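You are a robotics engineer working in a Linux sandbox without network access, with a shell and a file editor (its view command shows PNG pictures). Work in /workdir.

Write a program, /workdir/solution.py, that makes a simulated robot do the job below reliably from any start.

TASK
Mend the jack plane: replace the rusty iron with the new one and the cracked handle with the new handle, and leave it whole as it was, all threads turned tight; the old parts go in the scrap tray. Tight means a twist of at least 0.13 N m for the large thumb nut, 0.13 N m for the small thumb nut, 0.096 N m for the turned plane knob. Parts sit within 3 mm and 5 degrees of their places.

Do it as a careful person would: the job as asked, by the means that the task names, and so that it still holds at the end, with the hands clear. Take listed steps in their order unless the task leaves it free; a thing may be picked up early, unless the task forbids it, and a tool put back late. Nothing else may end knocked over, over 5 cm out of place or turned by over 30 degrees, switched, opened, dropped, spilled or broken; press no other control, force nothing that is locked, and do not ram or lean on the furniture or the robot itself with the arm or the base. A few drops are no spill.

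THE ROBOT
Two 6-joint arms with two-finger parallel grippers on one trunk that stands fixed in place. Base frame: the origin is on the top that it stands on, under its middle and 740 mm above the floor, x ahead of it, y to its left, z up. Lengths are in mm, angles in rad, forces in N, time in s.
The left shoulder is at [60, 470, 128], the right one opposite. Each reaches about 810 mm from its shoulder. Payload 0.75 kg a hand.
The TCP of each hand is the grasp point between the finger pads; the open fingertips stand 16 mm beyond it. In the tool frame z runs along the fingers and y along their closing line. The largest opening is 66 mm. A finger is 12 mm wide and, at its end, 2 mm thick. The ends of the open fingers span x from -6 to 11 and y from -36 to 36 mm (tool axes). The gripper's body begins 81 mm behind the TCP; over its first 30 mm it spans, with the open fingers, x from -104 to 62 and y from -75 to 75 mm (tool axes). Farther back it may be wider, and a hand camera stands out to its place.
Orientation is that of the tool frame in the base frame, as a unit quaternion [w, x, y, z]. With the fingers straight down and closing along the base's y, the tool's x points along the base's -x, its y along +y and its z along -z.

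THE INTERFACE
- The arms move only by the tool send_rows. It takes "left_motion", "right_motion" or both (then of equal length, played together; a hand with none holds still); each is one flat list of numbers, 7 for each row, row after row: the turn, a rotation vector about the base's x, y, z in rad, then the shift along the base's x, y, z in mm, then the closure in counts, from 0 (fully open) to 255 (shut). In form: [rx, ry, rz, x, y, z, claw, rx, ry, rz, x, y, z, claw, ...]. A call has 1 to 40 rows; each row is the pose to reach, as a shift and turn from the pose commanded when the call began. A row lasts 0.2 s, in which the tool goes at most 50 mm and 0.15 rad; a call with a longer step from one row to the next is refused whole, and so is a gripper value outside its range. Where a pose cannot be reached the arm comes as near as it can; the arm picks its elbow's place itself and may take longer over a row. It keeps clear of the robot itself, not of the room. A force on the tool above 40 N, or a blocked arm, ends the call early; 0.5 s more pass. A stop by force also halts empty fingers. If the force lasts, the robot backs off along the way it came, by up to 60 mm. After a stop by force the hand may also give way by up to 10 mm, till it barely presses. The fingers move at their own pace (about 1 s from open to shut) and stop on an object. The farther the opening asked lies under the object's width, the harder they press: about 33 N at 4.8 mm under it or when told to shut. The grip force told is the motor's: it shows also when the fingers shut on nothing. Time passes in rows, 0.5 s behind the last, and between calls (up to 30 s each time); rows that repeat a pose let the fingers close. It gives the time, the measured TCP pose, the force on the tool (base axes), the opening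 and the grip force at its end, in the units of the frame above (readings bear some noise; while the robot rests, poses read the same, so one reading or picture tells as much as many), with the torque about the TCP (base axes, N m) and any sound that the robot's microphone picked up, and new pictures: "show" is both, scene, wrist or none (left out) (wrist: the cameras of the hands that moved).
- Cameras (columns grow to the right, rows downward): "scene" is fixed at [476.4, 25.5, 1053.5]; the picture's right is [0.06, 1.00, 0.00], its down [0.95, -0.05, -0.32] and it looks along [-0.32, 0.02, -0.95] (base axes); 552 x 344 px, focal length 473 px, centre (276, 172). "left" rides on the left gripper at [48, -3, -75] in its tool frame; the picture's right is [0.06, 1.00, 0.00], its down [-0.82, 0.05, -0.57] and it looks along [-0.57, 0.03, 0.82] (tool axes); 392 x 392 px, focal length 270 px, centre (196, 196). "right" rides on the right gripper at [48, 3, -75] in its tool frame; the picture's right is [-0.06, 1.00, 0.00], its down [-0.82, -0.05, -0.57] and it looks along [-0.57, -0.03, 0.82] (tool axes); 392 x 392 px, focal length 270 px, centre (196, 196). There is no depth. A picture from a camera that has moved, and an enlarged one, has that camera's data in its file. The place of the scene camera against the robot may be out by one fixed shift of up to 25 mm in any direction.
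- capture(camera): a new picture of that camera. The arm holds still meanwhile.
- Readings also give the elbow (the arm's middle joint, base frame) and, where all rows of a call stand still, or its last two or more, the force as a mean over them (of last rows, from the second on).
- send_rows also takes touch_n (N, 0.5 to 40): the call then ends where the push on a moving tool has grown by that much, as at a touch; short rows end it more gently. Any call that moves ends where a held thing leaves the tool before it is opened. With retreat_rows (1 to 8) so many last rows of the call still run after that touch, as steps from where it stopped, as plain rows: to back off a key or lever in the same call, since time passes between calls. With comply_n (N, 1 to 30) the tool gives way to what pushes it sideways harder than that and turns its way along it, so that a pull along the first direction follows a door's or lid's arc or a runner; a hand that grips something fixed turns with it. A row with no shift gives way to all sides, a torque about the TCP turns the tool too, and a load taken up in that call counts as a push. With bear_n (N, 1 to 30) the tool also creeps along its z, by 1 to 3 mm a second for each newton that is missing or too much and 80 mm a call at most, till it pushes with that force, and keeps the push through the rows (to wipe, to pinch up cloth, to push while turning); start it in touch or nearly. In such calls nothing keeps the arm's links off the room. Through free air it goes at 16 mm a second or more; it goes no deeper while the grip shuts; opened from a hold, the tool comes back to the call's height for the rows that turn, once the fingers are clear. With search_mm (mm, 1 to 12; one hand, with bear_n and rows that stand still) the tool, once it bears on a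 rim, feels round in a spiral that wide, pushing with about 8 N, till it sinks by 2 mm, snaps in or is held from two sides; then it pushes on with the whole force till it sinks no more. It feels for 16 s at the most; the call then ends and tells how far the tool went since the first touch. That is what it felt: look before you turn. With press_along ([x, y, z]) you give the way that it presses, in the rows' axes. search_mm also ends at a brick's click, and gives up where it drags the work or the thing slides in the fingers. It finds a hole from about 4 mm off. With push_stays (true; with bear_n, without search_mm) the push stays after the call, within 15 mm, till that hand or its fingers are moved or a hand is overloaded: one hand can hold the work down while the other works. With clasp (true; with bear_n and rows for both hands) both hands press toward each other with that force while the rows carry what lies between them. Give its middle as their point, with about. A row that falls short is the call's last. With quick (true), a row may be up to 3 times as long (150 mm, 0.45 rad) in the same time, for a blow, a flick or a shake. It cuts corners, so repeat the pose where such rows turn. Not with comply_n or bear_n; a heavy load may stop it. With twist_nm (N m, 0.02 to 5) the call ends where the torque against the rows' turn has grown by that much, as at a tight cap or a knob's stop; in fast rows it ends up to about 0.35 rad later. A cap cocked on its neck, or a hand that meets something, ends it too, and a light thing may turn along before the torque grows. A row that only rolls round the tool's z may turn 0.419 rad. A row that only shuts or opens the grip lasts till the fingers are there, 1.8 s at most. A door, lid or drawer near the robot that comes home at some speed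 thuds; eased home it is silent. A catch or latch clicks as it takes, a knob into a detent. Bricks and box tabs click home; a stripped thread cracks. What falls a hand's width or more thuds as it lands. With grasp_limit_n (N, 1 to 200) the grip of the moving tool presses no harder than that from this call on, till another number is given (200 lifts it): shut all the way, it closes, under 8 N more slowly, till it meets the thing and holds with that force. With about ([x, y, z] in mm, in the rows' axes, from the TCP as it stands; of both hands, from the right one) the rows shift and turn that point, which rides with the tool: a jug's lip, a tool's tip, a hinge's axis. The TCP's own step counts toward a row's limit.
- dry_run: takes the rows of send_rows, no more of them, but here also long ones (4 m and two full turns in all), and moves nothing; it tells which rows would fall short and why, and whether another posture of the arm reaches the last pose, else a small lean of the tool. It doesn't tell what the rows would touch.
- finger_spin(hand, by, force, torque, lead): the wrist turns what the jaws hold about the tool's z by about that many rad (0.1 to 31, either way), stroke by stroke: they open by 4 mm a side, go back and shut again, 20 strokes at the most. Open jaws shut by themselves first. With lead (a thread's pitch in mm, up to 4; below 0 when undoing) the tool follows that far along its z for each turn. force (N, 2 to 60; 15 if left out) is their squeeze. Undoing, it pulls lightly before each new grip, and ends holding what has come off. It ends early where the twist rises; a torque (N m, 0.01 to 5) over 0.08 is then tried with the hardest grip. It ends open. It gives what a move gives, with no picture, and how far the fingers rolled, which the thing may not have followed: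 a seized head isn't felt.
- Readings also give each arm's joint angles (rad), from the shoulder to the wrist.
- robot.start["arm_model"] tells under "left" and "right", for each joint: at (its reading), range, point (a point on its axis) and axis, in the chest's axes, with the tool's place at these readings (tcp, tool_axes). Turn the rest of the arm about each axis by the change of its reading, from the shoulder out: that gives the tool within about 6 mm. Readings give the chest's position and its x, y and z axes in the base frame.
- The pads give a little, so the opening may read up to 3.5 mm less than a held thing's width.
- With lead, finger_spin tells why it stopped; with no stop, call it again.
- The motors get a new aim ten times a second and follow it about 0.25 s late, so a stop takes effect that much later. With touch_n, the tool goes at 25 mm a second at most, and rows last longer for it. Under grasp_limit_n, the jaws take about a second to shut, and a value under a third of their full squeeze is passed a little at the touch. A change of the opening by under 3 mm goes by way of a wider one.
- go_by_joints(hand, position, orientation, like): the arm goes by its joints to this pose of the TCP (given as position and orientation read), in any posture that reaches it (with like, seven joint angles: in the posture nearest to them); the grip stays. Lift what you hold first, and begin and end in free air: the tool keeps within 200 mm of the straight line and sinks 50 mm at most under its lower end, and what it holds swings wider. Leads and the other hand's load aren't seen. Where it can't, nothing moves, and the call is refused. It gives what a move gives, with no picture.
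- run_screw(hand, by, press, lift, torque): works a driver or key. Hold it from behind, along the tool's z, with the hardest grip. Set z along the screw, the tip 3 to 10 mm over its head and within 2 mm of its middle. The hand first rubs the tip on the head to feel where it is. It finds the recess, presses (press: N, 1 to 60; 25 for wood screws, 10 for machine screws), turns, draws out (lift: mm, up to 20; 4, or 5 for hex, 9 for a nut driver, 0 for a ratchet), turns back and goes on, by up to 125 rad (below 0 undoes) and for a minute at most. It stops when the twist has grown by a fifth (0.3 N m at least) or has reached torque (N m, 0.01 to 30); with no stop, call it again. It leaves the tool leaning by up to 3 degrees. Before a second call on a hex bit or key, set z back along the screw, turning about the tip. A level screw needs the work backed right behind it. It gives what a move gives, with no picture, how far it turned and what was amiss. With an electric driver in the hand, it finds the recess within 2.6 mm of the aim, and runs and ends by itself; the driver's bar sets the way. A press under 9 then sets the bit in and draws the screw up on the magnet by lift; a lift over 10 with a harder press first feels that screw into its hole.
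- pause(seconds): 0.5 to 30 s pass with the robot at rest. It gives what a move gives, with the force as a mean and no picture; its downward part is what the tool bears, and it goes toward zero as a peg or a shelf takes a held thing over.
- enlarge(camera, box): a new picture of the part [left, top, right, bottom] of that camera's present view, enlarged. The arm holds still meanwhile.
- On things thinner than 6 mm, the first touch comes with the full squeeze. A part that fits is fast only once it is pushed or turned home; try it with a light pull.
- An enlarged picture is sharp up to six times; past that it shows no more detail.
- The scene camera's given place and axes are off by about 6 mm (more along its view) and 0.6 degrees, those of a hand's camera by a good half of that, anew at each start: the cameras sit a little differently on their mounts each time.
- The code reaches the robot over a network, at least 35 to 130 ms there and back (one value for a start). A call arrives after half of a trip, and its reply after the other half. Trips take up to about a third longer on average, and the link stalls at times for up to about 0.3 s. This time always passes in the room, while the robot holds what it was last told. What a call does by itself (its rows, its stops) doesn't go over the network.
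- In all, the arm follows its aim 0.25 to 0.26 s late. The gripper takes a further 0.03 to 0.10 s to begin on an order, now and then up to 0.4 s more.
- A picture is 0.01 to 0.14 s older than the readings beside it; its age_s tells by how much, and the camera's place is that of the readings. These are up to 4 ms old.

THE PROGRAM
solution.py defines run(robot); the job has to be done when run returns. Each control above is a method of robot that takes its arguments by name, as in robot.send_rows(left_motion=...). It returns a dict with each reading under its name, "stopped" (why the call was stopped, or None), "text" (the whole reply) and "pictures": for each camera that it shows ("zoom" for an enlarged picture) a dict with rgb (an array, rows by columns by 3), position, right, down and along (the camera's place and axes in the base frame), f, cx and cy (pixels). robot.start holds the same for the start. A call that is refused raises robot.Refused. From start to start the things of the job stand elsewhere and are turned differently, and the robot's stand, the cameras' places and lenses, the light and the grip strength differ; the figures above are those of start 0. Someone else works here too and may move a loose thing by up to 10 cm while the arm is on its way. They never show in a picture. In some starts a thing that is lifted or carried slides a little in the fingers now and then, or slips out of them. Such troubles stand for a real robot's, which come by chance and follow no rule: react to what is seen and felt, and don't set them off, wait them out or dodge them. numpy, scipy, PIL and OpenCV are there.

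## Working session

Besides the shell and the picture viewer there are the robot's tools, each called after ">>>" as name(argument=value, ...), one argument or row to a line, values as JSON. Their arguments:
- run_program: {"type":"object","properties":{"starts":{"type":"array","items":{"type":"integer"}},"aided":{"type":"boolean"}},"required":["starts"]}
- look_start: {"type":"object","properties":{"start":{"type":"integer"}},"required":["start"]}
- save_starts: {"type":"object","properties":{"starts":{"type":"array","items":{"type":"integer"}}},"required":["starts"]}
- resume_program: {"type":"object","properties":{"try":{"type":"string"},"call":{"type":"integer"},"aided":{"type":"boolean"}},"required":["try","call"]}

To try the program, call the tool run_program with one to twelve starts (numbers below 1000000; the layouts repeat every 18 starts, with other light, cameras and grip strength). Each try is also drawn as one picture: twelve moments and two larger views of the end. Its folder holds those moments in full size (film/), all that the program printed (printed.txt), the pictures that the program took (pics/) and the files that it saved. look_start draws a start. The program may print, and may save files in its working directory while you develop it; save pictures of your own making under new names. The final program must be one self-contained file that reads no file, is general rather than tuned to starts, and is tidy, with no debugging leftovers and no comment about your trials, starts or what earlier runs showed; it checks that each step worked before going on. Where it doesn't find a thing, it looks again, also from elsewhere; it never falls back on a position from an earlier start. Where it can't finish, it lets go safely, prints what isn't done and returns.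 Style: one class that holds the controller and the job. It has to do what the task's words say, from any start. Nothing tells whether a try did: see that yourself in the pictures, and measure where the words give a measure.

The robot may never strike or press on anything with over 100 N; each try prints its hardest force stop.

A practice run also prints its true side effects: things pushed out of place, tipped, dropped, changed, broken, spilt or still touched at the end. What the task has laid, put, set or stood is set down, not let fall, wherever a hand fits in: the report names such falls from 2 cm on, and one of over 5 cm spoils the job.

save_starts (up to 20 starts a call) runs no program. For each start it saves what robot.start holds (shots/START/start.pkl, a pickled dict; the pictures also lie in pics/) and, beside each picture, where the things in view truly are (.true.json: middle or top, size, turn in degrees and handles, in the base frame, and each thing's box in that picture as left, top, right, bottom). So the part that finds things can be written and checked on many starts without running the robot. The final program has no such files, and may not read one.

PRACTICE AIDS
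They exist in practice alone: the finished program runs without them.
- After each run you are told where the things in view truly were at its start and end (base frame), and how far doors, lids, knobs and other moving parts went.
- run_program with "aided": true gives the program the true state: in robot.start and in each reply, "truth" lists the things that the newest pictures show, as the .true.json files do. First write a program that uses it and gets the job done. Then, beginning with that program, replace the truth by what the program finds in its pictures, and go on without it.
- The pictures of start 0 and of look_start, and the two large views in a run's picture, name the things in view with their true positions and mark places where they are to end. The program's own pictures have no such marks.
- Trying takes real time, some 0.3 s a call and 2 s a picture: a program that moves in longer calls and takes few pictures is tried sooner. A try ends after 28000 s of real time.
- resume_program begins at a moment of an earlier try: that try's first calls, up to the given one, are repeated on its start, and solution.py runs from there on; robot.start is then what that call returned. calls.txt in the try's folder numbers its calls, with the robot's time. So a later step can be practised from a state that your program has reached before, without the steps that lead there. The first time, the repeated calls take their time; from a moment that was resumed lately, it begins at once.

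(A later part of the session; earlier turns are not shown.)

```bash
cd /workdir && sed -n 1,380p src/d_job.py
```

```text
# --------------------------------------------------------------------------- the job
ARM_SPREAD = np.r_[[0.014] * 3, [0.05] * 3, [0.01] * 6, [0.005] * 3, [1.5] * 6]
ARM_DRIFT = np.r_[[0.002] * 3, [0.004] * 3, np.zeros(15)]
REACH_DRIFT = np.r_[np.zeros(18), 1, 1, 2.5]
STILL = np.array([0.6, 0.6, 0.8, 1.2, 1.2, 4]) / 1000
TURNS, PITCH = 6.0, 1.0
FAINT = {"tray": 0.1, "cracked handle": 0.18}
OUTLOOKS = ((300, 410, 90), (270, 120, 80), (180, 210, -150), (290, 120, -150), (290, 330, 180))
DETOURS = ((0, 0), (50, 0), (0, 70), (-50, 0), (100, 0), (60, 150))
SHOULDERS = {"left": (60, 470), "right": (60, -470)}
PARKED = {"left": gripping((310, 430, 300)), "right": gripping((310, -430, 300))}


class PlaneMender:
    """Moves the arms, keeps track of the things and of the arms' errors, and does the job."""

    def __init__(self, robot):
        self.robot, self.now = robot, robot.start
        self.arms = {hand: arm_of(robot.start["arm_model"][hand], robot.start["chest position"]) for hand in HANDS}
        self.aims = {hand: self.joints(hand) for hand in HANDS}
        self.leads = {hand: np.zeros((2, 6)) for hand in HANDS}
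        self.claws, self.widths = dict.fromkeys(HANDS, 0.0), {}
        self.grips = {name: [grip for grip in part["grips"] if passes(name, grip[0])] for name, part in PARTS.items()}
        self.mounts = {hand: inv(forward(self.arms[hand], self.joints(hand))[0])
                       @ camera_pose(robot.start["pictures"][hand]) for hand in HANDS}
        self.errors = {hand: np.zeros(21) for hand in HANDS}
        self.looked = dict(self.aims)
        self.slots = {name: 42 + 6 * k + np.arange(6) for k, name in enumerate(MESHES)}
        self.slots.update(left=np.arange(21), right=21 + np.arange(21))
        self.spread = np.diag(np.r_[ARM_SPREAD, ARM_SPREAD, np.zeros(6 * len(MESHES))] ** 2)
        self.places = {"stand": pose()}
        self.fitted = {"knob", "rusty iron", "cap", "large nut", "cracked handle", "small nut"}
        self.held, self.lost, self.failures = {}, set(), Counter()
        self.pictures, self.bare = [], np.zeros(GRID.shape[:2], bool)
        self.margins = np.full(GRID.shape[:2], 99.0, np.float32)
        self.adrift = dict.fromkeys(HANDS, True)
        self.busy = None
        self.turns = {"large nut": 0.0, "small nut": 0.0, "knob": 0.0}

    # ----------------------------------------------------------------------- readings
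    def joints(self, hand):
        """The joint angles, refined by the finer reading of the tool's place."""
        joints = self.arms[hand]["signs"] * np.array(self.now[hand + "_joint angles"])[self.arms[hand]["used"]]
        tool, slopes = forward(self.arms[hand], joints)
        miss = self.now[hand + "_position"] - tool[:3, 3]
        return joints + slopes[3:].T @ np.linalg.solve(slopes[3:] @ slopes[3:].T + 2e4 * np.eye(3), miss)

    def tool(self, hand, joints=None):
        return bent(self.arms[hand], self.joints(hand) if joints is None else joints, self.errors[hand])[0]

    def opening(self, hand):
        return self.now[hand + "_gripper_width"]

    def force(self, hand):
        return norm(self.now[hand + "_contact_force"])

    def solve(self, hand, goal, near=None, give=0):
        return backward(self.arms[hand], goal, self.errors[hand], near, give)

    def reach(self, hand, goal, near=None):
        joints = self.solve(hand, goal, near, 1)
        if joints is None:
            raise RuntimeError(f"the {hand} arm cannot reach its goal")
        return joints

    def dipped(self, hand, joints, depth):
        """The joint angles after the shoulder alone has lowered the tool by so much."""
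        return joints - np.eye(6)[1] * depth / forward(self.arms[hand], joints)[1][5, 1]

    def place_of(self, name):
        for hand, (held, grip) in self.held.items():
            if held == name:
                return self.tool(hand) @ grip
        return self.places["plane"] @ PARTS[name]["seat"] if name in self.fitted else self.places[name]

    # ----------------------------------------------------------------------- moving
    def edges(self, hand, joints):
        """The aims at which the joints come to rest at these angles, on their way down and on their way up."""
        edges = joints + friction(self.arms[hand], joints) + self.leads[hand]
        if hand in self.held:
            name, grip = self.held[hand]
            tool, slopes = forward(self.arms[hand], joints)
            weight = np.array([0, 0, PARTS[name]["weight"]])
            edges += np.r_[np.cross(tool[:3, :3] @ grip[:3, 3], weight), weight] @ slopes / STIFFNESS
        return edges

    def send(self, hand, aims, **options):
        """Sends aims for the joints as rows of the tool; tells whether they ran on without the twist asked for."""
        for batch in (aims[k:k + 40] for k in range(0, len(aims), 40)):
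            origin = forward(self.arms[hand], self.aims[hand])[0]
            rows = [np.r_[gap(origin, forward(self.arms[hand], aim)[0]), self.claws[hand]] for aim in batch]
            self.now = self.robot.send_rows(**{hand + "_motion": np.ravel(rows).tolist()}, **options)
            self.aims[hand] = batch[-1]
            stop = self.now["stopped"] or "out of reach" in self.now["text"] and "fell short of its way"
            if stop:
                self.aims[hand], self.adrift[hand] = self.joints(hand), True
                if "twist_nm" in options and "torque grew" in stop:
                    return False
                raise RuntimeError(f"the {hand} arm {stop}")
        return True

    def play(self, hand, path, pace=40.0, relax=True, **options):
        """Takes the joints through the path, each led by as much as its friction needs, and then eases the lead."""
        last, aims = self.joints(hand), [self.aims[hand]]
        for joints in path:
            down, up = self.edges(hand, joints)
            moving = abs(joints - last) > STILL
            aim = np.where(moving, np.where(joints > last, up, down), aims[-1])
            last = np.where(moving, joints, last)
            sweep = forward(self.arms[hand], (aim + aims[-1]) / 2)[1] @ (aim - aims[-1])
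            count = int(np.ceil(max(norm(sweep[3:]) / pace, norm(sweep[:3]) * 340 / pace, 0.5)))
            aims.extend(np.linspace(aims[-1], aim, count + 1)[1:])
        aims += aims[-1:] * 2 + [self.edges(hand, last).mean(axis=0) if relax else aims[-1]]
        self.send(hand, aims[1:], **options)

    def line(self, hand, start, goal, spacing):
        """The joint angles along the straight way from the start angles to the goal, or None."""
        origin = self.tool(hand, start)
        way, path = gap(origin, goal), [start]
        for share in np.linspace(0, 1, 2 + int(max(norm(way[3:]), 340 * norm(way[:3])) / spacing))[1:]:
            between = nudge(np.r_[share * way[:3], 0, 0, 0]) @ origin
            between[:3, 3] = origin[:3, 3] + share * way[3:]
            path.append(self.solve(hand, between, path[-1], 1))
            if path[-1] is None or abs(path[-1] - path[-2]).max() > 1:
                return None
        return path[1:]

    def glide(self, hand, goal, pace=15.0, **options):
        path = self.line(hand, self.joints(hand), goal, 0.8 * pace)
        if path is None:
            raise RuntimeError(f"the {hand} arm cannot reach its goal")
        self.play(hand, path, pace, **options)

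    def settle(self, hand, goal, tolerance=0.6, point=(0, 0, FINGERTIP), tries=7):
        """Trims the tool's pose in free air with the fewest joints that will do, and learns their friction.

        The tolerance holds sideways for that point of the tool's frame. Tells whether it was met."""
        scale = 1 / np.r_[np.radians([0.9, 0.9, 1.0]), 1, 1, 2.5] / tolerance
        for attempt in range(tries + 1):
            joints, tool = self.joints(hand), self.tool(hand)
            miss = scale * gap(tool @ pose(point), goal @ pose(point))
            if max(norm(miss[:3]), norm(miss[3:5]), abs(miss[5])) < 1:
                return True
            if attempt == tries or self.force(hand) > 15:
                return False
            slopes = forward(self.arms[hand], joints)[1]
            slopes[3:] += np.cross(slopes[:3].T, tool[:3, :3] @ point).T
            step = quietest_step(slopes * scale[:, None], miss)
            self.play(hand, [joints + step], 25)
            short = np.clip(joints + step - self.joints(hand), -0.006, 0.006)
            self.leads[hand] = np.clip(self.leads[hand] + 0.5 * short * [step < -STILL, step > STILL], -0.02, 0.02)

    def anchor(self, hand):
        """Makes the robot's own aim, which a stop leaves unknown, agree with the one kept here."""
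        self.aims[hand], self.adrift[hand] = self.edges(hand, self.joints(hand)).mean(axis=0), False
        tool = forward(self.arms[hand], self.aims[hand])[0]
        x, y, z, w = Rotation.from_matrix(tool[:3, :3]).as_quat().tolist()
        self.now = self.robot.go_by_joints(hand=hand, position=tool[:3, 3].tolist(), orientation=[w, x, y, z],
                                           like=self.now[hand + "_joint angles"])

    def ease(self, hand):
        """Lets the arm stay where it has got to, so that it no longer presses."""
        self.send(hand, [self.edges(hand, self.joints(hand)).mean(axis=0)] * 2)

    def set_opening(self, hand, width, **options):
        self.claws[hand] = float(np.clip(255 * (1 - width / OPEN), 0, 255))
        self.send(hand, [self.aims[hand]], **options)

    # ----------------------------------------------------------------------- keeping clear
    def obstacles(self, without=()):
        names = (*self.places, *(self.fitted if "plane" in self.places else ()))
        return np.concatenate([moved(self.place_of(name), SKINS[name]["points"])
                               for name in names if name not in without])

    def clearance(self, tool, opening, points, load=None):
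        """The room that the hand and its load have among the points and over the bench."""
        points = moved(inv(tool), points[norm(points - tool[:3, 3] + 70 * tool[:3, 2], axis=1) < 240])
        fingers, body = hand_gaps(points, opening)
        corners = moved(tool, HAND_CORNERS)
        room = min(fingers, body - 4, corners[:, 2].min(), 560 - abs(corners[:, 1]).max())
        if load is not None:
            shape = SKINS[load[0]]["points"]
            room = min(room, box_gap(moved(inv(load[1]), points), shape.min(axis=0), shape.max(axis=0)),
                       moved(tool @ load[1], shape)[:, 2].min())
        return room

    def margin(self, points):
        """How far points lie inside the bench's mat, seen from above."""
        return sampled(self.margins, ((points[..., :2] - GRID[0, 0]) / CELL)[..., ::-1])

    def trespass(self, tool):
        """How far the hand reaches into what may stand beyond the mat and lean away from it, such as the leaflet."""
        corners = moved(tool, HAND_CORNERS)
        return np.max((15 - self.margin(corners) - corners[:, 2] / 2.2) * (corners[:, 2] < 300), initial=0)

    def route(self, hand, goal, start=None):
        """The joint angles along the lowest way to the goal that keeps clear of everything, and a load over the mat."""
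        start, end = self.joints(hand) if start is None else self.reach(hand, start), self.reach(hand, goal)
        points, load = self.obstacles(), self.held.get(hand)

        def room(joints):
            return self.clearance(self.tool(hand, joints), self.opening(hand), points, load)

        def stray(joints):
            tool = self.tool(hand, joints)
            return self.trespass(tool), max(70 - self.margin(tool[None, :3, 3])[0], 0) / 2 if load else 0

        def raised(joints, height):
            tool = self.tool(hand, joints)
            for rise in np.linspace(max(height - tool[2, 3], 0), 0, 5):
                way = self.line(hand, joints, pose((0, 0, rise)) @ tool, 30) if rise > 5 else []
                if way is not None:
                    return [joints] + way

        wanted, ways = min(25, room(start) - 2, room(end) - 2), []
        allowed = np.maximum(stray(start), stray(end)) + 5
        low = load or norm((goal - self.tool(hand))[:2, 3]) < 40
        for height, (ahead, aside) in product((0, 150, 190, 230, 270) if low else (150, 190, 230, 270, 100), DETOURS):
            up, down = raised(start, height), raised(end, height)[::-1]
            middle = (up[-1] + down[0]) / 2
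            via = pose((ahead, aside * np.sign(SHOULDERS[hand][1]), 0)) @ self.tool(hand, middle)
            via[2, 3] = max(via[2, 3], height)
            middle = self.solve(hand, via, middle)
            if middle is not None and abs(2 * middle - up[-1] - down[0]).max() < 2:
                count = 2 + int(abs(up[-1] - down[0]).max() / 0.16)
                across = [*np.linspace(up[-1], middle, count)[1:], *np.linspace(middle, down[0], count)[1:]]
                least = min(map(room, up + across + down))
                beyond = np.maximum(np.max(list(map(stray, across)), axis=0) - allowed, 0).sum()
                if least >= min(wanted, 6):
                    ways.append((min(least - wanted, 0) - beyond - 15 * (height == 100),
                                 up[1:] + up[1:][-1:] + across + down[1:]))
                if ways and ways[-1][0] == 0:
                    break
        return max(ways, key=first)[1] if ways else None

    def travel(self, hand, goal):
        """Brings the tool to the goal, after the other hand has made room."""
        if self.busy not in (None, hand):
            self.park(self.busy)
        self.busy, path = hand, self.route(hand, goal)
        if path is None:
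            raise RuntimeError(f"the {hand} arm has no clear way")
        self.leads[hand] *= 0.8
        self.play(hand, path, 30 if hand in self.held else 40)

    def park(self, hand):
        self.travel(hand, PARKED[hand])
        self.busy = None

    def roll(self, hand, angle, rate=0.36, **options):
        """Turns only the last joint to that angle; tells whether it got there without the twist asked for."""
        turn = np.r_[0, 0, 0, 0, 0, angle - self.aims[hand][5]]
        aims = list(np.linspace(self.aims[hand], self.aims[hand] + turn, 2 + int(abs(turn[5]) / rate))[1:])
        return self.send(hand, aims + aims[-1:] * 2, **options)

    # ----------------------------------------------------------------------- seeing
    def photo(self, hand):
        """A picture from a hand's camera, with the state of that arm."""
        self.send(hand, [self.aims[hand]], show="wrist")
        return dict(self.now["pictures"][hand], hand=hand, joints=self.joints(hand), opening=self.opening(hand))

    def camera(self, picture):
        return self.tool(picture["hand"], picture["joints"]) @ self.mounts[picture["hand"]]

    def calibrate(self, hand):
        """Finds the hand camera's true seat from the outlines of the fingers; tells whether that worked."""
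        shots = []
        for width in (20, 42, OPEN):
            self.set_opening(hand, width)
            shots.append((self.photo(hand), self.opening(hand)))
        mount, share = fit_mount(shots, self.mounts[hand])
        if share > 0.8:
            self.mounts[hand] = mount
        return share > 0.8

    def assume(self, name, place, degrees, mm):
        """Starts afresh with a loose thing at a place, unsure by so much about the base's axes."""
        slots = self.slots[name]
        self.places[name] = place
        self.fitted.discard(name)
        self.spread[slots, :] = self.spread[:, slots] = 0
        self.spread[np.ix_(slots, slots)] = own_spread(place, degrees, mm)

    def whole(self, name, without=None):
        """A thing's mesh with the parts that are fitted to it."""
        parts = sorted(self.fitted - {without}) if name == "plane" else []
        return joined(MESHES[name], *[placed(MESHES[part], pose((0, 0, self.slack(part))) @ PARTS[part]["seat"])
                                      for part in parts])

    def slack(self, name):
        """How far a nut has been run up its bolt."""
        return PITCH * np.clip(self.turns.get(name, 0), 0, TURNS)

    def cover(self, picture, name):
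        """What may hide a thing in a picture, in the camera's frame: the fingers, the load and tall things."""
        hand, camera = picture["hand"], self.camera(picture)
        meshes = [placed(finger_mesh(picture["opening"]), inv(self.mounts[hand]))]
        if hand in self.held and self.held[hand][0] != name:
            meshes.append(placed(MESHES[self.held[hand][0]], inv(self.mounts[hand]) @ self.held[hand][1]))
        if name in self.places:
            meshes += [placed(self.whole(other), inv(camera) @ place) for other, place in self.places.items()
                       if other not in (name, "tray", "rest") and norm((place - self.places[name])[:2, 3]) < 170]
        return joined(*meshes)

    def confirm(self, name, picture, starts=1, leniency=0.0):
        """Fits a thing near its known place in a picture and corrects it and the arm; tells if it is there."""
        hand, joints = picture["hand"], picture["joints"]
        slots, change = np.r_[self.slots[hand], self.slots[name]], abs(joints - self.looked[hand])
        self.spread[self.slots[hand], self.slots[hand]] += (ARM_DRIFT ** 2 * min(1, 0.02 + change.max())
                                                            + REACH_DRIFT ** 2 * min(1, change[:3].max()))
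        self.looked[hand] = joints

        def view_with(step):
            tool = bent(self.arms[hand], joints, self.errors[hand] + step[:21])[0]
            return inv(tool @ self.mounts[hand]) @ self.places[name] @ nudge(step[21:])

        centre = view_with(np.zeros(27))
        slopes = np.transpose([step_of(inv(centre) @ view_with(step)) for step in np.eye(27) * 1e-4]) / 1e-4
        spread = slopes @ self.spread[np.ix_(slots, slots)] @ slopes.T + camera_spread(centre, 0.06, 0.2)
        view, share, left = best_fit(picture, self.whole(name), centre, spread, self.cover(picture, name), starts)
        if share < 0.68 - FAINT.get(name, 0) - leniency:
            return False
        gain = self.spread[:, slots] @ slopes.T @ inv(spread)
        step = gain @ step_of(inv(centre) @ view)
        self.spread -= gain @ (spread - left) @ gain.T
        for side in HANDS:
            self.errors[side] = self.errors[side] + step[self.slots[side]]
        for thing in self.places:
            self.places[thing] = self.places[thing] @ nudge(step[self.slots[thing]])
        return True

    def shows(self, picture, name):
        """The share of a thing that lies in a picture and not behind the fingers."""
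        points = moved(inv(self.camera(picture)) @ self.places[name], SKINS[name]["points"][::9])
        return np.mean(within(picture, pixels(picture, points)) & ~hidden(points, self.cover(picture, None)))

    def evidence(self, picture, name=None):
        """What each pixel says for or against each tone; nothing where the hand or another thing explains it."""
        camera = self.camera(picture)
        blind = silhouette(picture, self.cover(picture, None), 4)
        if "tones" not in picture:
            picture["tones"] = tone_maps(picture, camera, blind)
        tones = picture["tones"]
        for other in self.places.keys() - {name}:
            mesh = placed(self.whole(other), inv(camera) @ self.places[other])
            sought = tones[ASH] * (name == "cracked handle" and other in ("plane", "tray"))
            for tone in set(mesh["paint"]):
                alike = tones[tone] + (tone in (PLAIN, DARK)) * tones[GREY] - sought > 0.2
                blind = blind | silhouette(picture, mesh, 4, tone) & alike
        return {tone: (2 * suits - 1) * ~blind for tone, suits in tones.items()}

    def look(self, hand, name):
        """Takes a picture, checks the hand's load in it and corrects the place of a thing that may have been nudged."""
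        picture, slots = self.photo(hand), self.slots[name]
        if hand in self.held:
            self.inspect(picture)
        self.spread[np.ix_(slots, slots)] += own_spread(self.places[name], (0, 0, 0.23), (0.7, 0.7, 0))
        if not (self.confirm(name, picture) or self.masked(picture, name)
                or self.confirm(name, picture, 15, 0.07 if name in PARTS else 0.15)):
            self.lost.add(name)
            raise RuntimeError(f"the {name} is not where it was")
        return picture

    def masked(self, picture, name):
        """Whether the hand's load leaves too little of a thing in view to tell anything about it."""
        return picture["hand"] in self.held and self.shows(picture, name) < 0.04

    def peek(self, hand, name):
        """Looks at a thing from free air, and once more with the wrist turned if the load is in the way."""
        angle = self.aims[hand][5]
        if self.masked(self.look(hand, name), name):
            self.roll(hand, angle - np.copysign(0.3, angle))
            self.look(hand, name)
            self.roll(hand, angle)

    def holds(self, hand):
        return abs(self.opening(hand) - self.widths[hand]) < 3.5
```

```bash
cd /workdir && sed -n 380,704p src/d_job.py
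```

```text
    def inspect(self, picture):
        """Measures how the load sits in the fingers, where it may have slid."""
        hand = picture["hand"]
        (name, grip), mount = self.held[hand], self.mounts[hand]
        cover = self.cover(picture, name)
        if not self.holds(hand):
            raise RuntimeError(f"the {name} has left the fingers")
        degrees, mm = ((0.3, 0.3, 0.1), (0.1, 0.1, 1.5)) if name in self.turns else ((0.7, 2, 0.7), (1.2, 0.3, 1.2))
        spread = camera_spread(grip, degrees, np.array(mm))
        view, share, _ = best_fit(picture, MESHES[name], inv(mount) @ grip, spread, cover)
        slid, slid_share, _ = best_fit(picture, MESHES[name], inv(mount) @ grip, 16 * spread, cover, 20)
        if share <= 0.72 - FAINT.get(name, 0) or name not in self.turns and slid_share > share + 0.08:
            view, share = slid, slid_share
        if share < 0.5 - FAINT.get(name, 0):
            raise RuntimeError(f"the {name} is not seen in the fingers")
        self.held[hand] = name, mount @ view

    def gauge(self, name, picture):
        """Where a part on the plane is seen to be, or None."""
        plane = inv(self.camera(picture)) @ self.places["plane"]
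        cover = joined(self.cover(picture, None), placed(self.whole("plane", name), plane))
        spread = np.diag(np.r_[np.radians([2, 2, 3]), 1, 1, 3] ** 2)
        view, share, _ = best_fit(picture, MESHES[name], plane @ PARTS[name]["seat"], spread, cover, 6)
        return self.camera(picture) @ view if share > 0.65 else None

    def seated(self, name, place, leniency=1.0):
        """Whether a part at that place sits on its seat."""
        off = inv(self.places["plane"] @ PARTS[name]["seat"]) @ place
        mm, degrees = norm(off[:3, 3]), tilt(off) if name in self.turns else np.degrees(norm(turn_of(off)))
        return mm < 2.8 * leniency and degrees < 4 * leniency

    # ----------------------------------------------------------------------- finding
    def viewpoints(self, hand, point, height):
        """Poses of the tool, so high over the bench, from which its camera sees the point; the easiest first."""
        points, poses = self.obstacles(), []
        for yaw, back in product(range(0, 360, 30), (0.0, 0.25, 0.5)):
            tool = pose((*point[:2], 0), yaw) @ gripping((-back * height, 0, height))
            joints = self.solve(hand, tool)
            if joints is not None and self.clearance(tool, OPEN, points, self.held.get(hand)) > 30:
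                cost = 4 * abs(back - 0.22) + abs(joints - self.joints(hand)).max() / 3
                poses.append((cost + self.strain(hand, tool, OPEN, points, 0), tool))
        return [tool for _, tool in sorted(poses, key=first)]

    def nearest_hand(self, name):
        return min(self.held or HANDS, key=lambda hand: norm(self.place_of(name)[:2, 3] - SHOULDERS[hand]))

    def views(self, hand, point, heights):
        """Pictures of a point on the bench from these heights, each from another side that has a way there and back."""
        used = []
        if hand not in self.held:
            self.set_opening(hand, OPEN)
        for height in heights:
            tools = self.viewpoints(hand, point, height)
            tools.sort(key=lambda tool: any(norm(turn_of(inv(tool) @ other)) < 1 for other in used))
            for tool in tools[:8]:
                if self.trespass(tool) < 30 and self.route(hand, tool) and self.route(hand, PARKED[hand], tool):
                    used.append(tool)
                    self.travel(hand, tool)
                    yield self.photo(hand)
                    break

    def overview(self):
        """Pictures that together show the whole bench, from one hand and then the other."""
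        for hand in sorted(HANDS, key=lambda hand: hand != self.busy):
            side = np.sign(SHOULDERS[hand][1])
            if hand not in self.held:
                self.set_opening(hand, OPEN)
            for x, y, yaw in OUTLOOKS:
                self.travel(hand, gripping((x, side * y, 300), side * yaw))
                yield self.photo(hand)

    def candidates(self, name, pictures):
        """Where a thing may be, going by these pictures: places with their pictures, the likeliest first."""
        yaws = np.arange(0, 360, 30 if "nut" in name else 12 if name in PARTS else 6)
        rests = [(rest, self.whole(name)) for rest in resting(name)]
        if name == "new iron":
            rests.append((ON_REST, joined(MESHES[name], placed(MESHES["rest"], inv(ON_REST)))))
        if "handle" in name:
            rests += [(pose((0, 0, 11), roll=roll), MESHES[name]) for roll in (65, -65)]
        elif name in PARTS:
            rests += [(pose((0, 0, height)) @ rests[0][0], MESHES[name]) for height in (20, 40)]
        guesses, found = [], []
        for picture in pictures:
            camera, evidence = self.camera(picture), self.evidence(picture, name)
            for rest, mesh in rests:
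                guesses += [(score, place @ rest, picture, evidence, mesh)
                            for score, place in sightings(picture, camera, evidence, placed(mesh, rest), yaws)]
            if name in PARTS and "plane" in self.places and len(pictures) == 1:
                guesses.append((1, self.places["plane"] @ PARTS[name]["seat"], picture, evidence, MESHES[name]))
        guesses = [guess for guess in guesses if self.margin(guess[1][None, :3, 3]) > -55]
        for _, place, picture, evidence, mesh in sorted(guesses, key=first, reverse=True)[:16]:
            camera, spread = self.camera(picture), own_spread(place, 7 if name in PARTS else 3, 5)
            view, share, _ = best_fit(picture, mesh, inv(camera) @ place, spread, self.cover(picture, name), 6)
            found.append((share * likeness(picture, evidence, placed(mesh, view)), camera @ view, picture))
        return [find[1:] for find in sorted(found, key=first, reverse=True) if find[0] > 0.35]

    def refit(self, name, place, pictures, degrees, scatter):
        """Lays a part on the edges of pictures in turn; gives its place, and its view and share of edges in each."""
        spread, fits = own_spread(place, degrees, 3), []
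        for picture in 2 * pictures:
            camera, spread = self.camera(picture), spread + own_spread(place, scatter / 2, scatter)
            cover = self.cover(picture, name)
            view, share, spread = best_fit(picture, MESHES[name], inv(camera) @ place, spread, cover)
            place = camera @ view
            fits.append((view, share))
        return place, *zip(*fits[len(pictures):])

    def tumbled(self, name, pictures, allowed, rivals=()):
        """Where in the allowed part of the grid a part in any posture may be, going by pictures from several sides.

        Gives places with their clearest pictures, the likeliest first. Places given as rivals compete with a lead."""
        tone, views, found = SKINS[name]["paint"][0], [], []
        for picture in pictures:
            layer = np.minimum(self.evidence(picture, name)[tone], 2 * picture["tones"][tone] - 1).astype(np.float32)
            if tone == STEEL:
                layer = np.minimum(layer, self.margin(on_bench(picture, self.camera(picture))) > 10)
            views.append((picture, self.camera(picture), layer * ~silhouette(picture, self.cover(picture, None), 2)))
        surface = {key: values[::1 + len(values) // 250] for key, values in SKINS[name].items()}
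        for rank, place in enumerate((*rivals, *tumbles(views, surface, allowed))):
            place, _, shares = self.refit(name, place, pictures, 5, 0.7)
            score = sum(shares) + 3 * coverage(views, surface, place[None])[0] + 0.15 * (rank < len(rivals))
            found.append((score, place, pictures[np.argmax(shares)]))
        return [find[1:] for find in sorted(found, key=first, reverse=True) if find[0] > 1.5]

    def askew(self, pictures):
        """The likeliest place of the new iron aslant on the plane, with a picture; steel on steel, only edges tell."""
        slants = np.random.default_rng(0).uniform((-45, -12, 10, -25, -40, -30), (25, 12, 28, 25, 15, 30), (150, 6))
        found = []
        for *shift, yaw, pitch, roll in slants:
            place = self.places["plane"] @ pose(IRON_SEAT[:3, 3] + shift, yaw, pitch, roll)
            place, _, shares = self.refit("new iron", place, pictures, 10, 0.7)
            found.append((np.mean(shares), place, pictures[np.argmax(shares)]))
        return [find[1:] for find in [max(found, key=first)] if find[0] > 0.77]

    def enlarged(self, picture, name):
        """The part of the newest picture that shows a nut, enlarged."""
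        middle = pixels(picture, moved(inv(self.camera(picture)) @ self.places[name], DISC[:3, 3]))
        middle = np.clip(middle, 33, np.subtract(picture["rgb"].shape[1::-1], 33)).round().astype(int)
        zoom = self.robot.enlarge(camera=picture["hand"], box=[*(middle - 33).tolist(), *(middle + 33).tolist()])
        return dict(zoom["pictures"]["zoom"], **{key: picture[key] for key in ("hand", "joints", "opening")})

    def poise(self, name, zooms):
        """The place of a loose nut in the posture that suits its enlarged pictures best."""
        middle, halves = pose((self.places[name] @ DISC)[:3, 3]), list(map(halved, zooms))

        def fit(place):
            place, views, shares = self.refit(name, place, halves, 10, 1.5)
            return np.mean(shares) + 0.2 * np.mean(list(map(ribbing, zooms, views))), place

        fits = sorted((fit(middle @ pose(yaw=yaw, pitch=pitch) @ inv(DISC))
                       for pitch, count in ((0, 1), (30, 6), (60, 10), (90, 12), (120, 10), (150, 6), (180, 1))
                       for yaw in np.arange(count) * 360 / count), key=first, reverse=True)[:3]
        fits += [fit(place @ DISC @ pose(roll=180) @ inv(DISC)) for _, place in fits]
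        place = max(fits, key=first)[1] @ DISC
        return usual(name, pose((middle - place)[:3, 3]) @ place @ inv(DISC))

    def adopt(self, name, place, picture):
        """Takes a sighting as a thing's place; tells whether the picture bears it out."""
        if name in PARTS and "plane" in self.places and self.seated(name, place, 1.6):
            self.assume(name, self.places["plane"] @ PARTS[name]["seat"], 0.7, (1, 1, 0.7 + 2 * (name in self.turns)))
        elif name in PARTS:
            self.assume(name, usual(name, place), 8, 15)
        else:
            self.assume(name, levelled(name, place), (0.1, 0.1, 4), (25, 25, 0.2))
        return self.confirm(name, picture, 12)

    def study(self, hand, name):
        """Looks at a thing closely from several sides, and settles which way round it lies; tells if it is there."""
        pictures, zooms = [], []
        for picture in self.views(hand, self.places[name][:3, 3], np.add((200, 170, 150), 70 * (hand in self.held))):
            if self.masked(picture, name):
                continue
            if not self.confirm(name, picture, 12):
                return False
            pictures.append(picture)
            if "nut" in name and not self.on_bolt(name):
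                zooms.append(self.enlarged(picture, name))
        place = other = self.places[name]
        if name == "new iron" and sum(map(self.bevel, pictures)) < -0.06:
            other = place @ pose(yaw=180)
        elif zooms:
            other = self.poise(name, zooms)
        elif "waist" in PARTS.get(name, ()) and len(pictures) > 1:
            finds = self.tumbled(name, pictures, norm(GRID - place[:2, 3], axis=2) < 70, [place])
            other = finds[0][0] if finds else place
        if zooms or norm(turn_of(inv(place) @ other)) > 0.3:
            self.assume(name, other, 2, 4)
            pictures = [picture for picture in pictures if self.confirm(name, picture, 4)]
        if pictures and name in PARTS:
            self.classify(name, pictures[-1])
        return bool(pictures)

    def bevel(self, picture):
        """How much more the new iron's shade breaks off where its bevel should be than at its other end."""
        points = [(x, y, min(2, 23 + 0.41 * x))
                  for x in (-55.5, -46.5, -37.5, 37.5, 46.5, 55.5) for y in range(-16, 17, 2)]
        places = pixels(picture, moved(inv(self.camera(picture)) @ self.places["new iron"], points))
        shades = np.log(sampled(picture["rgb"].mean(axis=2), places) + 4).reshape(2, 3, -1).mean(axis=2)
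        return abs(shades @ (1, -2, 1)) @ (1, -1)

    def overhangs(self, picture):
        """Whether a steep picture shows steel behind the frog, as it does with the new iron on its seat."""
        self.evidence(picture)
        if self.shows(picture, "plane") < 0.5 or not self.confirm("plane", picture, 12):
            return False
        plane = inv(self.camera(picture)) @ self.places["plane"]
        tail = moved(plane @ IRON_SEAT, list(product((49, 55), range(-12, 13, 4), (2,))))
        cover, spots = joined(self.cover(picture, None), placed(self.whole("plane"), plane)), pixels(picture, tail)
        steel = sampled(np.float32(picture["tones"][STEEL]), spots) * within(picture, spots) * ~hidden(tail, cover)
        return steel.mean() > 0.8 and unit(tail[0]) @ plane[:3, 2] < -0.8

    def classify(self, name, picture):
        """Notes what a part rests on, where that is its seat, the bench, the tray or the iron's rest."""
        place = self.places[name]
        if name in self.turns and self.threaded(name) and tilt(place) < 15:
            self.turns[name] = np.clip(max(self.height(name) / PITCH, self.turns[name]), 0, TURNS)
        elif not self.seated(name, place):
            floors = (4,) if self.in_tray(name) else (0, 12) if name == "new iron" else (0,)
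            if "plane" in self.places and (abs((inv(self.places["plane"]) @ place)[:2, 3]) < (150, 25)).all():
                floors = (SOLE,)
            flat = min((levelled(name, place, floor) for floor in floors), key=lambda flat: abs((flat - place)[2, 3]))
            alone = self.rooms(name, [flat], 1)[0] > 4
            if abs((flat - place)[2, 3]) < 5 + 3 * alone and posture(name, place)[1] < 4 + 11 * alone:
                self.assume(name, flat, (0.2, 0.2, 2), (3, 3, 0.3))
                self.confirm(name, picture, 4)
            elif (sunk := -moved(place, MESHES[name]["a"])[:, 2].min()) > 1:
                self.assume(name, pose((0, 0, sunk)) @ place, 2, (3, 3, 1))
                self.confirm(name, picture, 4)
            if name == "new iron" and abs((ON_REST - place)[2, 3]) < 5 and "rest" not in self.places:
                self.assume("rest", self.places[name] @ inv(ON_REST), 0, 0)
            return
        self.fitted.add(name)
        del self.places[name]

    def guesses(self, name, last):
        """Places that a thing may have, with their pictures: round its last place first, then all over the bench."""
        rounds = [(self.overview(), True)]
        if last is not None:
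            nearby = self.views(self.nearest_hand(name), last[:3, 3], (280, 240, 260, 220))
            rounds.insert(0, (nearby, norm(GRID - last[:2, 3], axis=2) < 180))
        for shots, allowed in rounds:
            pictures = []
            for picture in shots:
                pictures.append(picture)
                yield from self.candidates(name, [picture])[:1]
                if name == "new iron" and self.overhangs(picture):
                    yield self.places["plane"] @ IRON_SEAT, picture
                if name not in PARTS and last is not None and self.shows(picture, name) > 0.25:
                    yield last, picture
            of_plane = [picture for picture in pictures if name == "new iron" and self.shows(picture, "plane") > 0.5]
            if len(of_plane) > 1:
                yield from self.askew(of_plane)
            if name in PARTS and len(pictures) > 1:
                yield from self.tumbled(name, pictures, allowed & (self.margins > 0))[:2]

    def search(self, name):
        """Looks for a thing till a close look bears out a guess; the job can do without the iron's rest."""
        last = self.places.get(name)
        self.lost.add(name)
        for place, picture in self.guesses(name, last):
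            if name == "new iron" and last is not None and abs(heading(inv(last) @ place)) > 90:
                place = place @ pose(yaw=180)
            try:
                if self.adopt(name, place, picture) and self.study(self.nearest_hand(name), name):
                    return self.lost.discard(name)
            finally:
                if name in self.lost and last is not None:
                    self.places[name] = last
        if name != "rest":
            raise RuntimeError(f"the {name} is not to be found")
        self.lost.discard(name)
        del self.places[name]

    def sight(self, name):
        """Looks for a thing in the pictures of the whole bench."""
        if any(self.adopt(name, *candidate) for candidate in self.candidates(name, self.pictures)[:3]):
            for picture in sorted(self.pictures, key=lambda picture: -self.shows(picture, name)):
                if self.shows(picture, name) > 0.6:
                    self.confirm(name, picture, 8)
        else:
            self.places.pop(name, None)

    def chart(self):
        """Maps how far each point of the grid lies inside the bench's mat, and if an elbow has a wall behind it."""
        leaning = [name for name, place in self.places.items() if posture(name, place)[1] > 5]
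        self.bare |= cKDTree(self.obstacles(leaning)[:, :2]).query(GRID, distance_upper_bound=30)[0] < 30
        for picture in self.pictures:
            mat = from_above(picture, self.camera(picture), self.evidence(picture)[MAT] > 0) > 0.5
            self.bare |= cv2.morphologyEx(np.uint8(mat), cv2.MORPH_OPEN, np.ones((6, 6))) > 0
        inside, outside = (cv2.distanceTransform(np.uint8(side), cv2.DIST_L2, 5) for side in (self.bare, ~self.bare))
        self.margins = CELL * (inside - outside)
        for picture in self.pictures[::len(OUTLOOKS)]:
            if picture["tones"][PALE][len(picture["rgb"]) // 2:].mean() < 0.15:
                self.arms[picture["hand"]]["elbow room"] = 150

    def prepare(self, hand):
        """Brings a hand to its place of waiting and finds its camera's seat."""
        self.play(hand, np.linspace(self.joints(hand), self.solve(hand, PARKED[hand]), 8)[1:])
        self.anchor(hand)
        for yaw in (0, 40, -40, 170):
            if yaw:
                self.travel(hand, PARKED[hand] @ pose(yaw=yaw))
            if self.calibrate(hand):
                return
        raise RuntimeError(f"the {hand} camera does not make out the fingers")

    def locate(self, *names):
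        """Finds things in the pictures of the whole bench and then looks at each of them closely."""
        self.pictures = self.pictures or list(self.overview())
        for name in names:
            self.sight(name)
        self.chart()
        for name in sorted(names, key=lambda name: name not in self.places):
            hands = sorted(HANDS, key=lambda hand: hand != self.busy) if name == "plane" else [None]
            if name not in self.places or not all(self.study(hand or self.nearest_hand(name), name) for hand in hands):
                self.search(name)
        self.chart()

    def survey(self):
        """Finds the plane, the tray and the new handle, and learns the arms' errors from them."""
        for hand in HANDS:
            self.prepare(hand)
        self.pictures = []
        self.locate("plane", "tray", "new handle")
```

```bash
cd /workdir && cat src/b_parts.py
```

```text
# --------------------------------------------------------------------------- the things (mm)
UP, DOWN = (0, 0, 1), (0, 0, -1)
STUD, ROD, KNOB, SOLE, RAMP, COLLAR = -16.3, 97.7, -120.3, 5.6, 12.0, 16.2


def body_mesh():
    """The bare plane: its origin is the middle of the sole, and x runs from the toe to the heel."""
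    wall = [(-150, 0), (150, 0), (150, 7.6), (13.3, 10.3), (-14.6, 21.1), (-41.1, 26.3), (-60.2, 26.3),
            (-80.6, 22.1), (-105.4, 10.1), (-150, 7.1)]
    return joined(prism(wall, 24.6, 28, STEEL), prism(wall, -28, -24.6, STEEL),
                  block((-150, 150), (-24.6, 24.6), (0, SOLE), PLAIN),
                  prism([(-51, SOLE), (20.3, SOLE), (20.3, 21.3), (-51, 6.2)], -24.5, 24.5, PLAIN),
                  placed(lathe([(3, 12), (3, 50.3), (1.9, 52)], PLAIN, 12, 50), pose((STUD, 0, 0))),
                  placed(lathe([(3, 6), (3, 106.3), (1.9, 108)], PLAIN, 12, 50), pose((ROD, 0, 0))))


def knob_mesh():
    return lathe([(14, 0), (13.9, 3), (10.1, 10), (9.3, 14), (11, 20), (18.7, 32), (20.15, 38), (17.5, 46),
                  (10.7, 50), (5, 51)], WOOD, 32)


def iron_mesh(tone):
    blade = prism([(-60, -2), (60, -2), (60, 2), (-51, 2), (-60, -1.7)], -23.7, 23.7, tone)
    return joined(blade, mark(circle(4, 2.05), UP, HOLE), mark([(-51, -23.7, 2.02), (-51, 23.7, 2.02)], UP, PLAIN))


def cap_mesh():
    mesh = prism([(-42.7, -9.6), (29.7, 6.5), (30.1, 16.8), (17.9, 24.2), (-14.5, 24.4), (-29.9, 11.3),
                  (-42.8, -6.3)], -21.85, 21.85, RED)
    mesh["sharp"][:] = True
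    return joined(mesh, mark(circle(4, 24.5), UP, HOLE),
                  placed(mark(circle(4, -0.2), DOWN, HOLE), pose(pitch=-12.5)))


def nut_mesh(radius):
    return joined(lathe([(COLLAR / 2, 0), (COLLAR / 2, 4.2)], BRASS),
                  lathe([(radius, 4.2), (radius, 12.6), (radius - 0.7, 13.5)], BRASS),
                  mark(circle(radius - 0.5, 13.4), UP, HOLE), mark(circle(3.1, 13.55), UP, HOLE),
                  mark(circle(3.1, -0.05), DOWN, HOLE))


def handle_mesh(tone):
    profile = [(-39.4, 0), (39, 0), (40.1, 8), (28.5, 15.8), (14.5, 71.4), (15.8, 79.6), (28.1, 87.2), (29.1, 93.4),
               (-17.2, 94.1), (-23.2, 85.8), (-21.9, 68.4), (-11.7, 25.7), (-19.5, 15.1), (-39, 11.6)]
    return joined(prism(profile, -11.9, 11.9, tone, 1.1), mark(circle(4, 94), UP, HOLE))


def rest_mesh():
    """The new iron's rest: two rails and a low bar between them."""
    rails = [block((x - 4, x + 4), (-55, 55), (0, 12), GREY) for x in (-35, 35)]
    return joined(*rails, block((-31, 31), (-7, 7), (0, 4), GREY))


def tray_mesh():
    walls = [block((-85, 85), (y - 1.5, y + 1.5), (4, 28), GREY) for y in (-108.5, 108.5)]
    walls += [block((x - 1.5, x + 1.5), (-107, 107), (4, 28), GREY) for x in (-83.5, 83.5)]
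    return joined(block((-85, 85), (-110, 110), (0, 4), GREY), *walls)


def stand_mesh(margin=0):
    """The robot's trunk and the feet of its arms, with the margin that the controller keeps round these."""
    trunk = loft([circle(radius, z) + (x, 0, 0) for radius, x, z in
                  ((46 + 0.7 * margin, 0, 0), (46 + 0.7 * margin, 0, 45), (40, 0, 55), (40, 0, 100), (26, -4, 101),
                   (26, -105, 500))], DARK)
    foot = lathe([(105 + margin, 0), (105 + margin, 22 + 2.3 * margin), (65 + margin, 23 + 2.3 * margin),
                  (65 + margin, 90 + margin), (50, 170)], DARK)
    return joined(trunk, placed(foot, pose((60, 470, 0))), placed(foot, pose((60, -470, 0))))


def finger_mesh(opening):
    sections = ((15.2, 8.4, -1.5, 0, 1.8), (0, 11.4, -6.9, 1.44, 8.6), (-30, 17.4, -17.8, 4.4, 21.8),
                (-50, 21, -25, 6.4, 31))
    return joined(*[loft([[(x, side * (opening / 2 + y), z) for x, y in ((near, inner), (far, inner), (far, outer),
                                                                          (near, outer))]
                          for z, near, far, inner, outer in sections], DARK, 179) for side in (1, -1)])


def gripping(shift, yaw=0.0, lean=0.0):
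    """The tool's pose with its fingertips at a point: straight down, then leant about the closing line."""
    return pose(shift, yaw, lean) @ np.diag([-1.0, 1, -1, 1]) @ pose((0, 0, -FINGERTIP))


def grips_across(shift, leans):
    """Grips that close along the part's y, with the camera on either side, and what speaks against each."""
    return [(gripping(shift, yaw, lean if yaw == 0 else -lean) @ pose((-PAD_MIDDLE, 0, 0)), cost)
            for lean, cost in leans for yaw in (0, 180)]


def grips_by_waist():
    """Grips that close across a handle's waist, from all sides: with them a handle that lies is stood up."""
    return [(pose((1.5, 0, 45), 0, -13.7) @ gripping((0, 0, slide), yaw, side * lean) @ pose((-PAD_MIDDLE, 0, 4)), 3.0)
            for yaw, side, lean, slide in product((90, -90), (1, -1), (30, 45, 60, 75, 90, 135), (0, 7, -10))]


def grips_round(height, leans=(0,), cost=0.0, step=20):
    """Grips on a round thing's axis from all sides; where they lean, the pads' middle is on it and the tips past it."""
    return [(gripping((0, 0, height), yaw, lean)
             @ pose((-PAD_MIDDLE * (lean % 180 != 0), 0, 6 * np.sin(np.radians(lean)) ** 2)), cost)
            for lean in leans for yaw in range(0, 360, step)]


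IRON_SEAT = pose((STUD - 0.4, 0, 15.5), 0, -RAMP)
SLANTS = ((45, 4), (-45, 4), (135, 4), (-135, 4))
NUT = {"lying": pose(), "weight": 0.4, "torque": 0.13,
       "grips": grips_round(2.5) + grips_round(7, (0, 20, -20), 3.5, 30) + grips_round(11, (180, 160, -160), 4, 30)
       + grips_round(8, (45, -45, 135, -135), 4, 30) + grips_round(8, (90, -90), 4, 180)
       + grips_round(3.5, (180, 165, -165), 6, 30)}
DISC, ON_REST = pose((0, 0, 8.85)), pose((0, -30, 14))
IRON = {"seat": IRON_SEAT, "lying": pose((0, 0, 2)), "width": 47.4, "entry": 39.5, "weight": 1.74,
        "grips": grips_across((47.5, 0, -6), ((0, 0), (-12, 0.3))) + grips_across((47.5, 0, -1.2), ((0, 2),))
        + grips_across((0, 0, -6), ((0, 3), (15, 3.2), (-15, 3.2)))
        + [grip for x, lean in product((0, -20, 20, -45, -54, 54), (0, 25, -25))
           for grip in grips_across((x, 0, -1.2), ((lean, 4 + abs(x) / 40 + abs(lean) / 20),))]}
HANDLE = {"seat": pose((ROD, 0, 6)), "lying": pose(), "width": 23.8, "waist": 40.3, "entry": 102, "weight": 0.7,
          "grips": grips_across((0, 0, 66), ((0, 0), (20, 0.6), (-20, 0.6))) + grips_by_waist()
          + [grip for z, lean in product((25, 45, 70), (35, 50, 65, 90, 120))
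             for grip in grips_across((0, 0, z), ((lean, 4), (-lean, 4)))]}
PARTS = {
    "large nut": {**NUT, "mesh": nut_mesh(14.9), "seat": pose((STUD, 0, 43)), "width": 29.6, "entry": 9},
    "small nut": {**NUT, "mesh": nut_mesh(11), "seat": pose((ROD, 0, 100)), "width": 22, "entry": 8},
    "knob": {"mesh": knob_mesh(), "seat": pose((KNOB, 0, 6)), "width": 40, "grips": grips_round(32), "torque": 0.096},
    "cap": {"mesh": cap_mesh(), "seat": pose((STUD, 0, 17.8)), "lying": pose((0, 0, 0.1), 0, 12.5), "width": 43.7,
            "waist": 23.6, "entry": 34.5, "weight": 3.0,
            "grips": grips_across((-2, 0, 11), ((0, 0), (20, 3), (-20, 3), (160, 4), (-160, 4), *SLANTS))
            + [grip for x, z in ((-2, 16), (-20, 8), (15, 13)) for grip in grips_across((x, 0, z), ((0, 3.5), *SLANTS))]
            + [(pose((5, 0, 12.5), 0, -6, roll) @ gripping((0, 0, 6), yaw, lean) @ pose((-PAD_MIDDLE, 0, 0)), 4)
               for roll, yaw, lean in product((90, -90), (0, 180), (0, 35, -35, 50, -50))]},
    "rusty iron": {**IRON, "mesh": iron_mesh(RUST)},
    "new iron": {**IRON, "mesh": iron_mesh(STEEL)},
    "cracked handle": {**HANDLE, "mesh": handle_mesh(ASH)},
    "new handle": {**HANDLE, "mesh": handle_mesh(WOOD)},
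}
MESHES = {"plane": body_mesh(), "tray": tray_mesh(), "rest": rest_mesh(), "stand": stand_mesh(),
          **{name: part["mesh"] for name, part in PARTS.items()}}
SKINS = {name: skin(stand_mesh(22), 12.0) if name == "stand" else skin(mesh, 4.0) for name, mesh in MESHES.items()}
FOOTPRINTS = {name: SKINS[name]["points"][::len(SKINS[name]["points"]) // 60] for name in PARTS}


def resting(name):
    """The ways in which a thing may rest on the bench, the usual one first."""
    if name not in PARTS:
        return [pose()]
    if "iron" in name:
        return [PARTS[name]["lying"]]
    turns = [pose(pitch=90), pose(pitch=-90)] if "nut" in name else [pose(roll=90), pose(roll=-90)]
    turns = [pose(pitch=88)] * (name == "cap") + turns + [pose(pitch=97.3), pose(pitch=-102)] * ("handle" in name)
    turns += [pose(roll=180)] * ("handle" not in name)
    return [PARTS[name]["lying"], *(pose((0, 0, -moved(turn, MESHES[name]["a"])[:, 2].min())) @ turn for turn in turns)]


def posture(name, place):
    """The way of resting that is nearest to that place, and by how many degrees it is off."""
    rest = min(resting(name), key=lambda rest: tilt(place @ inv(rest)))
    return rest, tilt(place @ inv(rest))


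def levelled(name, place, floor=0.0):
    """The nearest place at which a thing rests flat on a floor at that height."""
    rest = posture(name, place)[0]
    return pose((*place[:2, 3], floor), heading(place @ inv(rest))) @ rest


def usual(name, place):
    """Of the places at which a part looks the same, the one with a nut's y level or with an iron's face up."""
    if "nut" in name:
        return place @ pose(yaw=np.degrees(np.arctan2(place[2, 1], place[2, 0])))
    return place @ pose(roll=180 * ("iron" in name and tilt(place) > 90))


def squared(name, grip):
    """The same grip, with a nut counted as turned so that the fingers close along its y."""
    return pose(yaw=np.degrees(np.arctan2(grip[0, 1], grip[1, 1])) * ("nut" in name)) @ grip


def span(name, grip):
    """A part's width between the fingers."""
    if "nut" in name and grip[2, 2] > 0.9 and moved(grip, (0, 0, FINGERTIP))[2] < 5.2:
        return COLLAR
    return PARTS[name]["waist" if "waist" in PARTS[name] and abs(grip[1, 1]) < 0.5 else "width"]


def landing(name, target, grip):
    """The tool's pose for setting a part down at the target, raised where the fingertips would touch first."""
    tips = moved(target @ grip, [(x, y, FINGERTIP) for x in (-2, 8) for y in (-30, 30)])[:, 2].min()
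    floor = min(moved(target, MESHES[name]["a"])[:, 2].min(), 4)
    return pose((0, 0, max(floor + 2 - tips, 0))) @ target @ grip


# --------------------------------------------------------------------------- the arms
STIFFNESS = 1000 * np.array([43, 265, 227, 10, 37, 10.4])
HAND_BOXES = (((-28, -76, -118), (28, 76, -81)), ((-104, -27, -160), (0, 27, -93)), ((0, -16, -105), (63, 16, -69)),
              ((-45, -45, -250), (45, 45, -100)))
HAND_CORNERS = np.array([corner for box in HAND_BOXES for corner in product(*zip(*box))] + [(0, 0, FINGERTIP)])


def arm_of(model, chest):
    """The six turning joints of an arm in the base frame, with the first and the last counted alike on both arms."""
    used = [k for k, axis in enumerate(model["axis"]) if norm(axis) > 0.5]
    axes = unit(np.array(model["axis"])[used])
    tool = pose(np.add(model["tcp"], chest))
    tool[:3, :3] = Rotation.from_matrix(np.transpose(model["tool_axes"])).as_matrix()
    signs = np.sign([-axes[0, 2], 1, 1, 1, 1, -axes[5] @ tool[:3, 2]])
    axes *= signs[:, None]
    return {"used": used, "signs": signs, "at": signs * np.array(model["at"])[used], "tool": tool, "axes": axes,
            "range": np.sort(signs[:, None] * np.array(model["range"])[used]), "elbow room": 25,
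            "points": np.array(model["point"])[used] + chest, "cross": np.cross(np.eye(3), axes[:, None])}


def forward(arm, joints):
    """The tool's pose, and how it turns and shifts with each joint."""
    angles = (joints - arm["at"])[:, None, None]
    turns = np.eye(3) + np.sin(angles) * arm["cross"] + (1 - np.cos(angles)) * (arm["cross"] @ arm["cross"])
    links = np.tile(np.eye(4), (6, 1, 1))
    links[:, :3, :3], links[:, :3, 3] = turns, arm["points"] - np.einsum("kij,kj->ki", turns, arm["points"])
    frames = np.array(list(accumulate(links, np.matmul)))
    tool = frames[-1] @ arm["tool"]
    axes = np.einsum("kij,kj->ki", frames[:, :3, :3], arm["axes"])
    points = np.einsum("kij,kj->ki", frames[:, :3, :3], arm["points"]) + frames[:, :3, 3]
    return tool, np.c_[axes, np.cross(axes, tool[:3, 3] - points)].T


def bent(arm, joints, errors):
    """The tool's true pose, given the errors: joint offsets, sag, the tool's seat and the shoulder's place."""
    slopes = forward(arm, joints)[1]
    tool = forward(arm, joints + errors[:6] + errors[6:12] * slopes[5] / 400)[0] @ nudge(errors[12:18])
    tool[:3, 3] += errors[18:]
    return tool, slopes


def gap(start, end):
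    """The turn and the shift, in base axes, that lead from one pose to another."""
    return np.r_[turn_of(end[:3, :3] @ start[:3, :3].T), end[:3, 3] - start[:3, 3]]


def leeway(arm, joints, give=0):
    """How far a posture keeps from the joints' limits, a straight wrist and the wall, in tenths of a rad or in cm.

    The last two may be neared by as much as give."""
    slopes = forward(arm, joints)[1]
    elbow_out = np.cross(slopes[3:, 1] - slopes[3:, 2], slopes[:3, 1])[1] * np.sign(arm["points"][1, 1])
    return min(*10 * (joints - arm["range"][:, 0]), *10 * (arm["range"][:, 1] - joints),
               10 * (joints[4] - 0.27) + give, (arm["elbow room"] - elbow_out) / 10 + give)


def backward(arm, goal, errors, near=None, give=0):
    """The joint angles that bring the tool to the goal, or None; the last joint may stop a little short."""
    out = goal[:3, 3] - 200 * goal[:3, 2] - arm["points"][1]
    if not 150 < norm(out) < 596:
        return None
    if near is None:
        joints = np.array([-np.arctan2(out[1], out[0]), 0.2, 1.5, 0, 1.4, 0])
        joints[5] = -np.radians(heading(inv(forward(arm, joints)[0]) @ goal))
    else:
        joints = np.array(near)
    for _ in range(25):
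        tool, slopes = bent(arm, joints, errors)
        step = np.linalg.solve(slopes, gap(tool, goal))
        joints += step / max(1, abs(step).max() / 0.6)
        if abs(step).max() < 1e-4:
            angle = (joints[5] + np.pi) % (2 * np.pi) - np.pi
            joints[5] = np.clip(angle, *(arm["range"][5] + (0.03, -0.03)))
            return joints if leeway(arm, joints, give) > 0.2 and abs(angle - joints[5]) < 0.08 else None
    return None


def friction(arm, joints):
    """How far the aim must lead each joint to move it down (first row) or up (second row)."""
    reach = abs(forward(arm, joints)[1][5, 1])
    return np.array([[-3.5, -5 - 0.078 * reach, -11.5, -1.5, -2.2, -3], [3, -5, 0, 1.5, 2.2, 3]]) / 1000


def quietest_step(slopes, miss):
    """The step of some of the joints that leaves the least miss, given that each moved joint scatters."""
    steps = [np.linalg.lstsq(slopes * chosen, miss, rcond=None)[0] * chosen
             for chosen in np.array(list(product((0, 1), repeat=6)))[1:]]
    scatter = (0.0016 * norm(slopes, axis=0)) ** 2
    return min(steps, key=lambda step: norm(slopes @ step - miss) ** 2 + scatter @ (step != 0))


def hand_gaps(points, opening):
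    """The least distance of points, given in the tool's frame, from the fingers and from the rest of the hand."""
    x, y, z = points[:, 0], abs(points[:, 1]), points[:, 2]
    back = FINGERTIP - z
    fingers = np.max([-back, -81 - z, opening / 2 - y, 0.92 * (y - opening / 2 - 2.5 - 0.42 * back),
                      x - 9 - 0.19 * back, 0.94 * (-x - 3 - 0.34 * back)], axis=0)
    return fingers.min(initial=99), min(box_gap(points, low, high) for low, high in HAND_BOXES)


def passes(name, grip):
    """Whether the open fingers get to that grip without touching the part on their way."""
    return all(min(hand_gaps(moved(inv(grip @ pose((0, 0, -back))), SKINS[name]["points"]),
                             span(name, grip) + GAPE)) > 2.5 - 2 * ("nut" in name) for back in (0, 15, 30, 50))


def box_gap(points, low, high):
    beyond = np.maximum(np.subtract(low, points), np.subtract(points, high))
    return (norm(np.maximum(beyond, 0), axis=1) + np.minimum(beyond.max(axis=1), 0)).min(initial=99)
```

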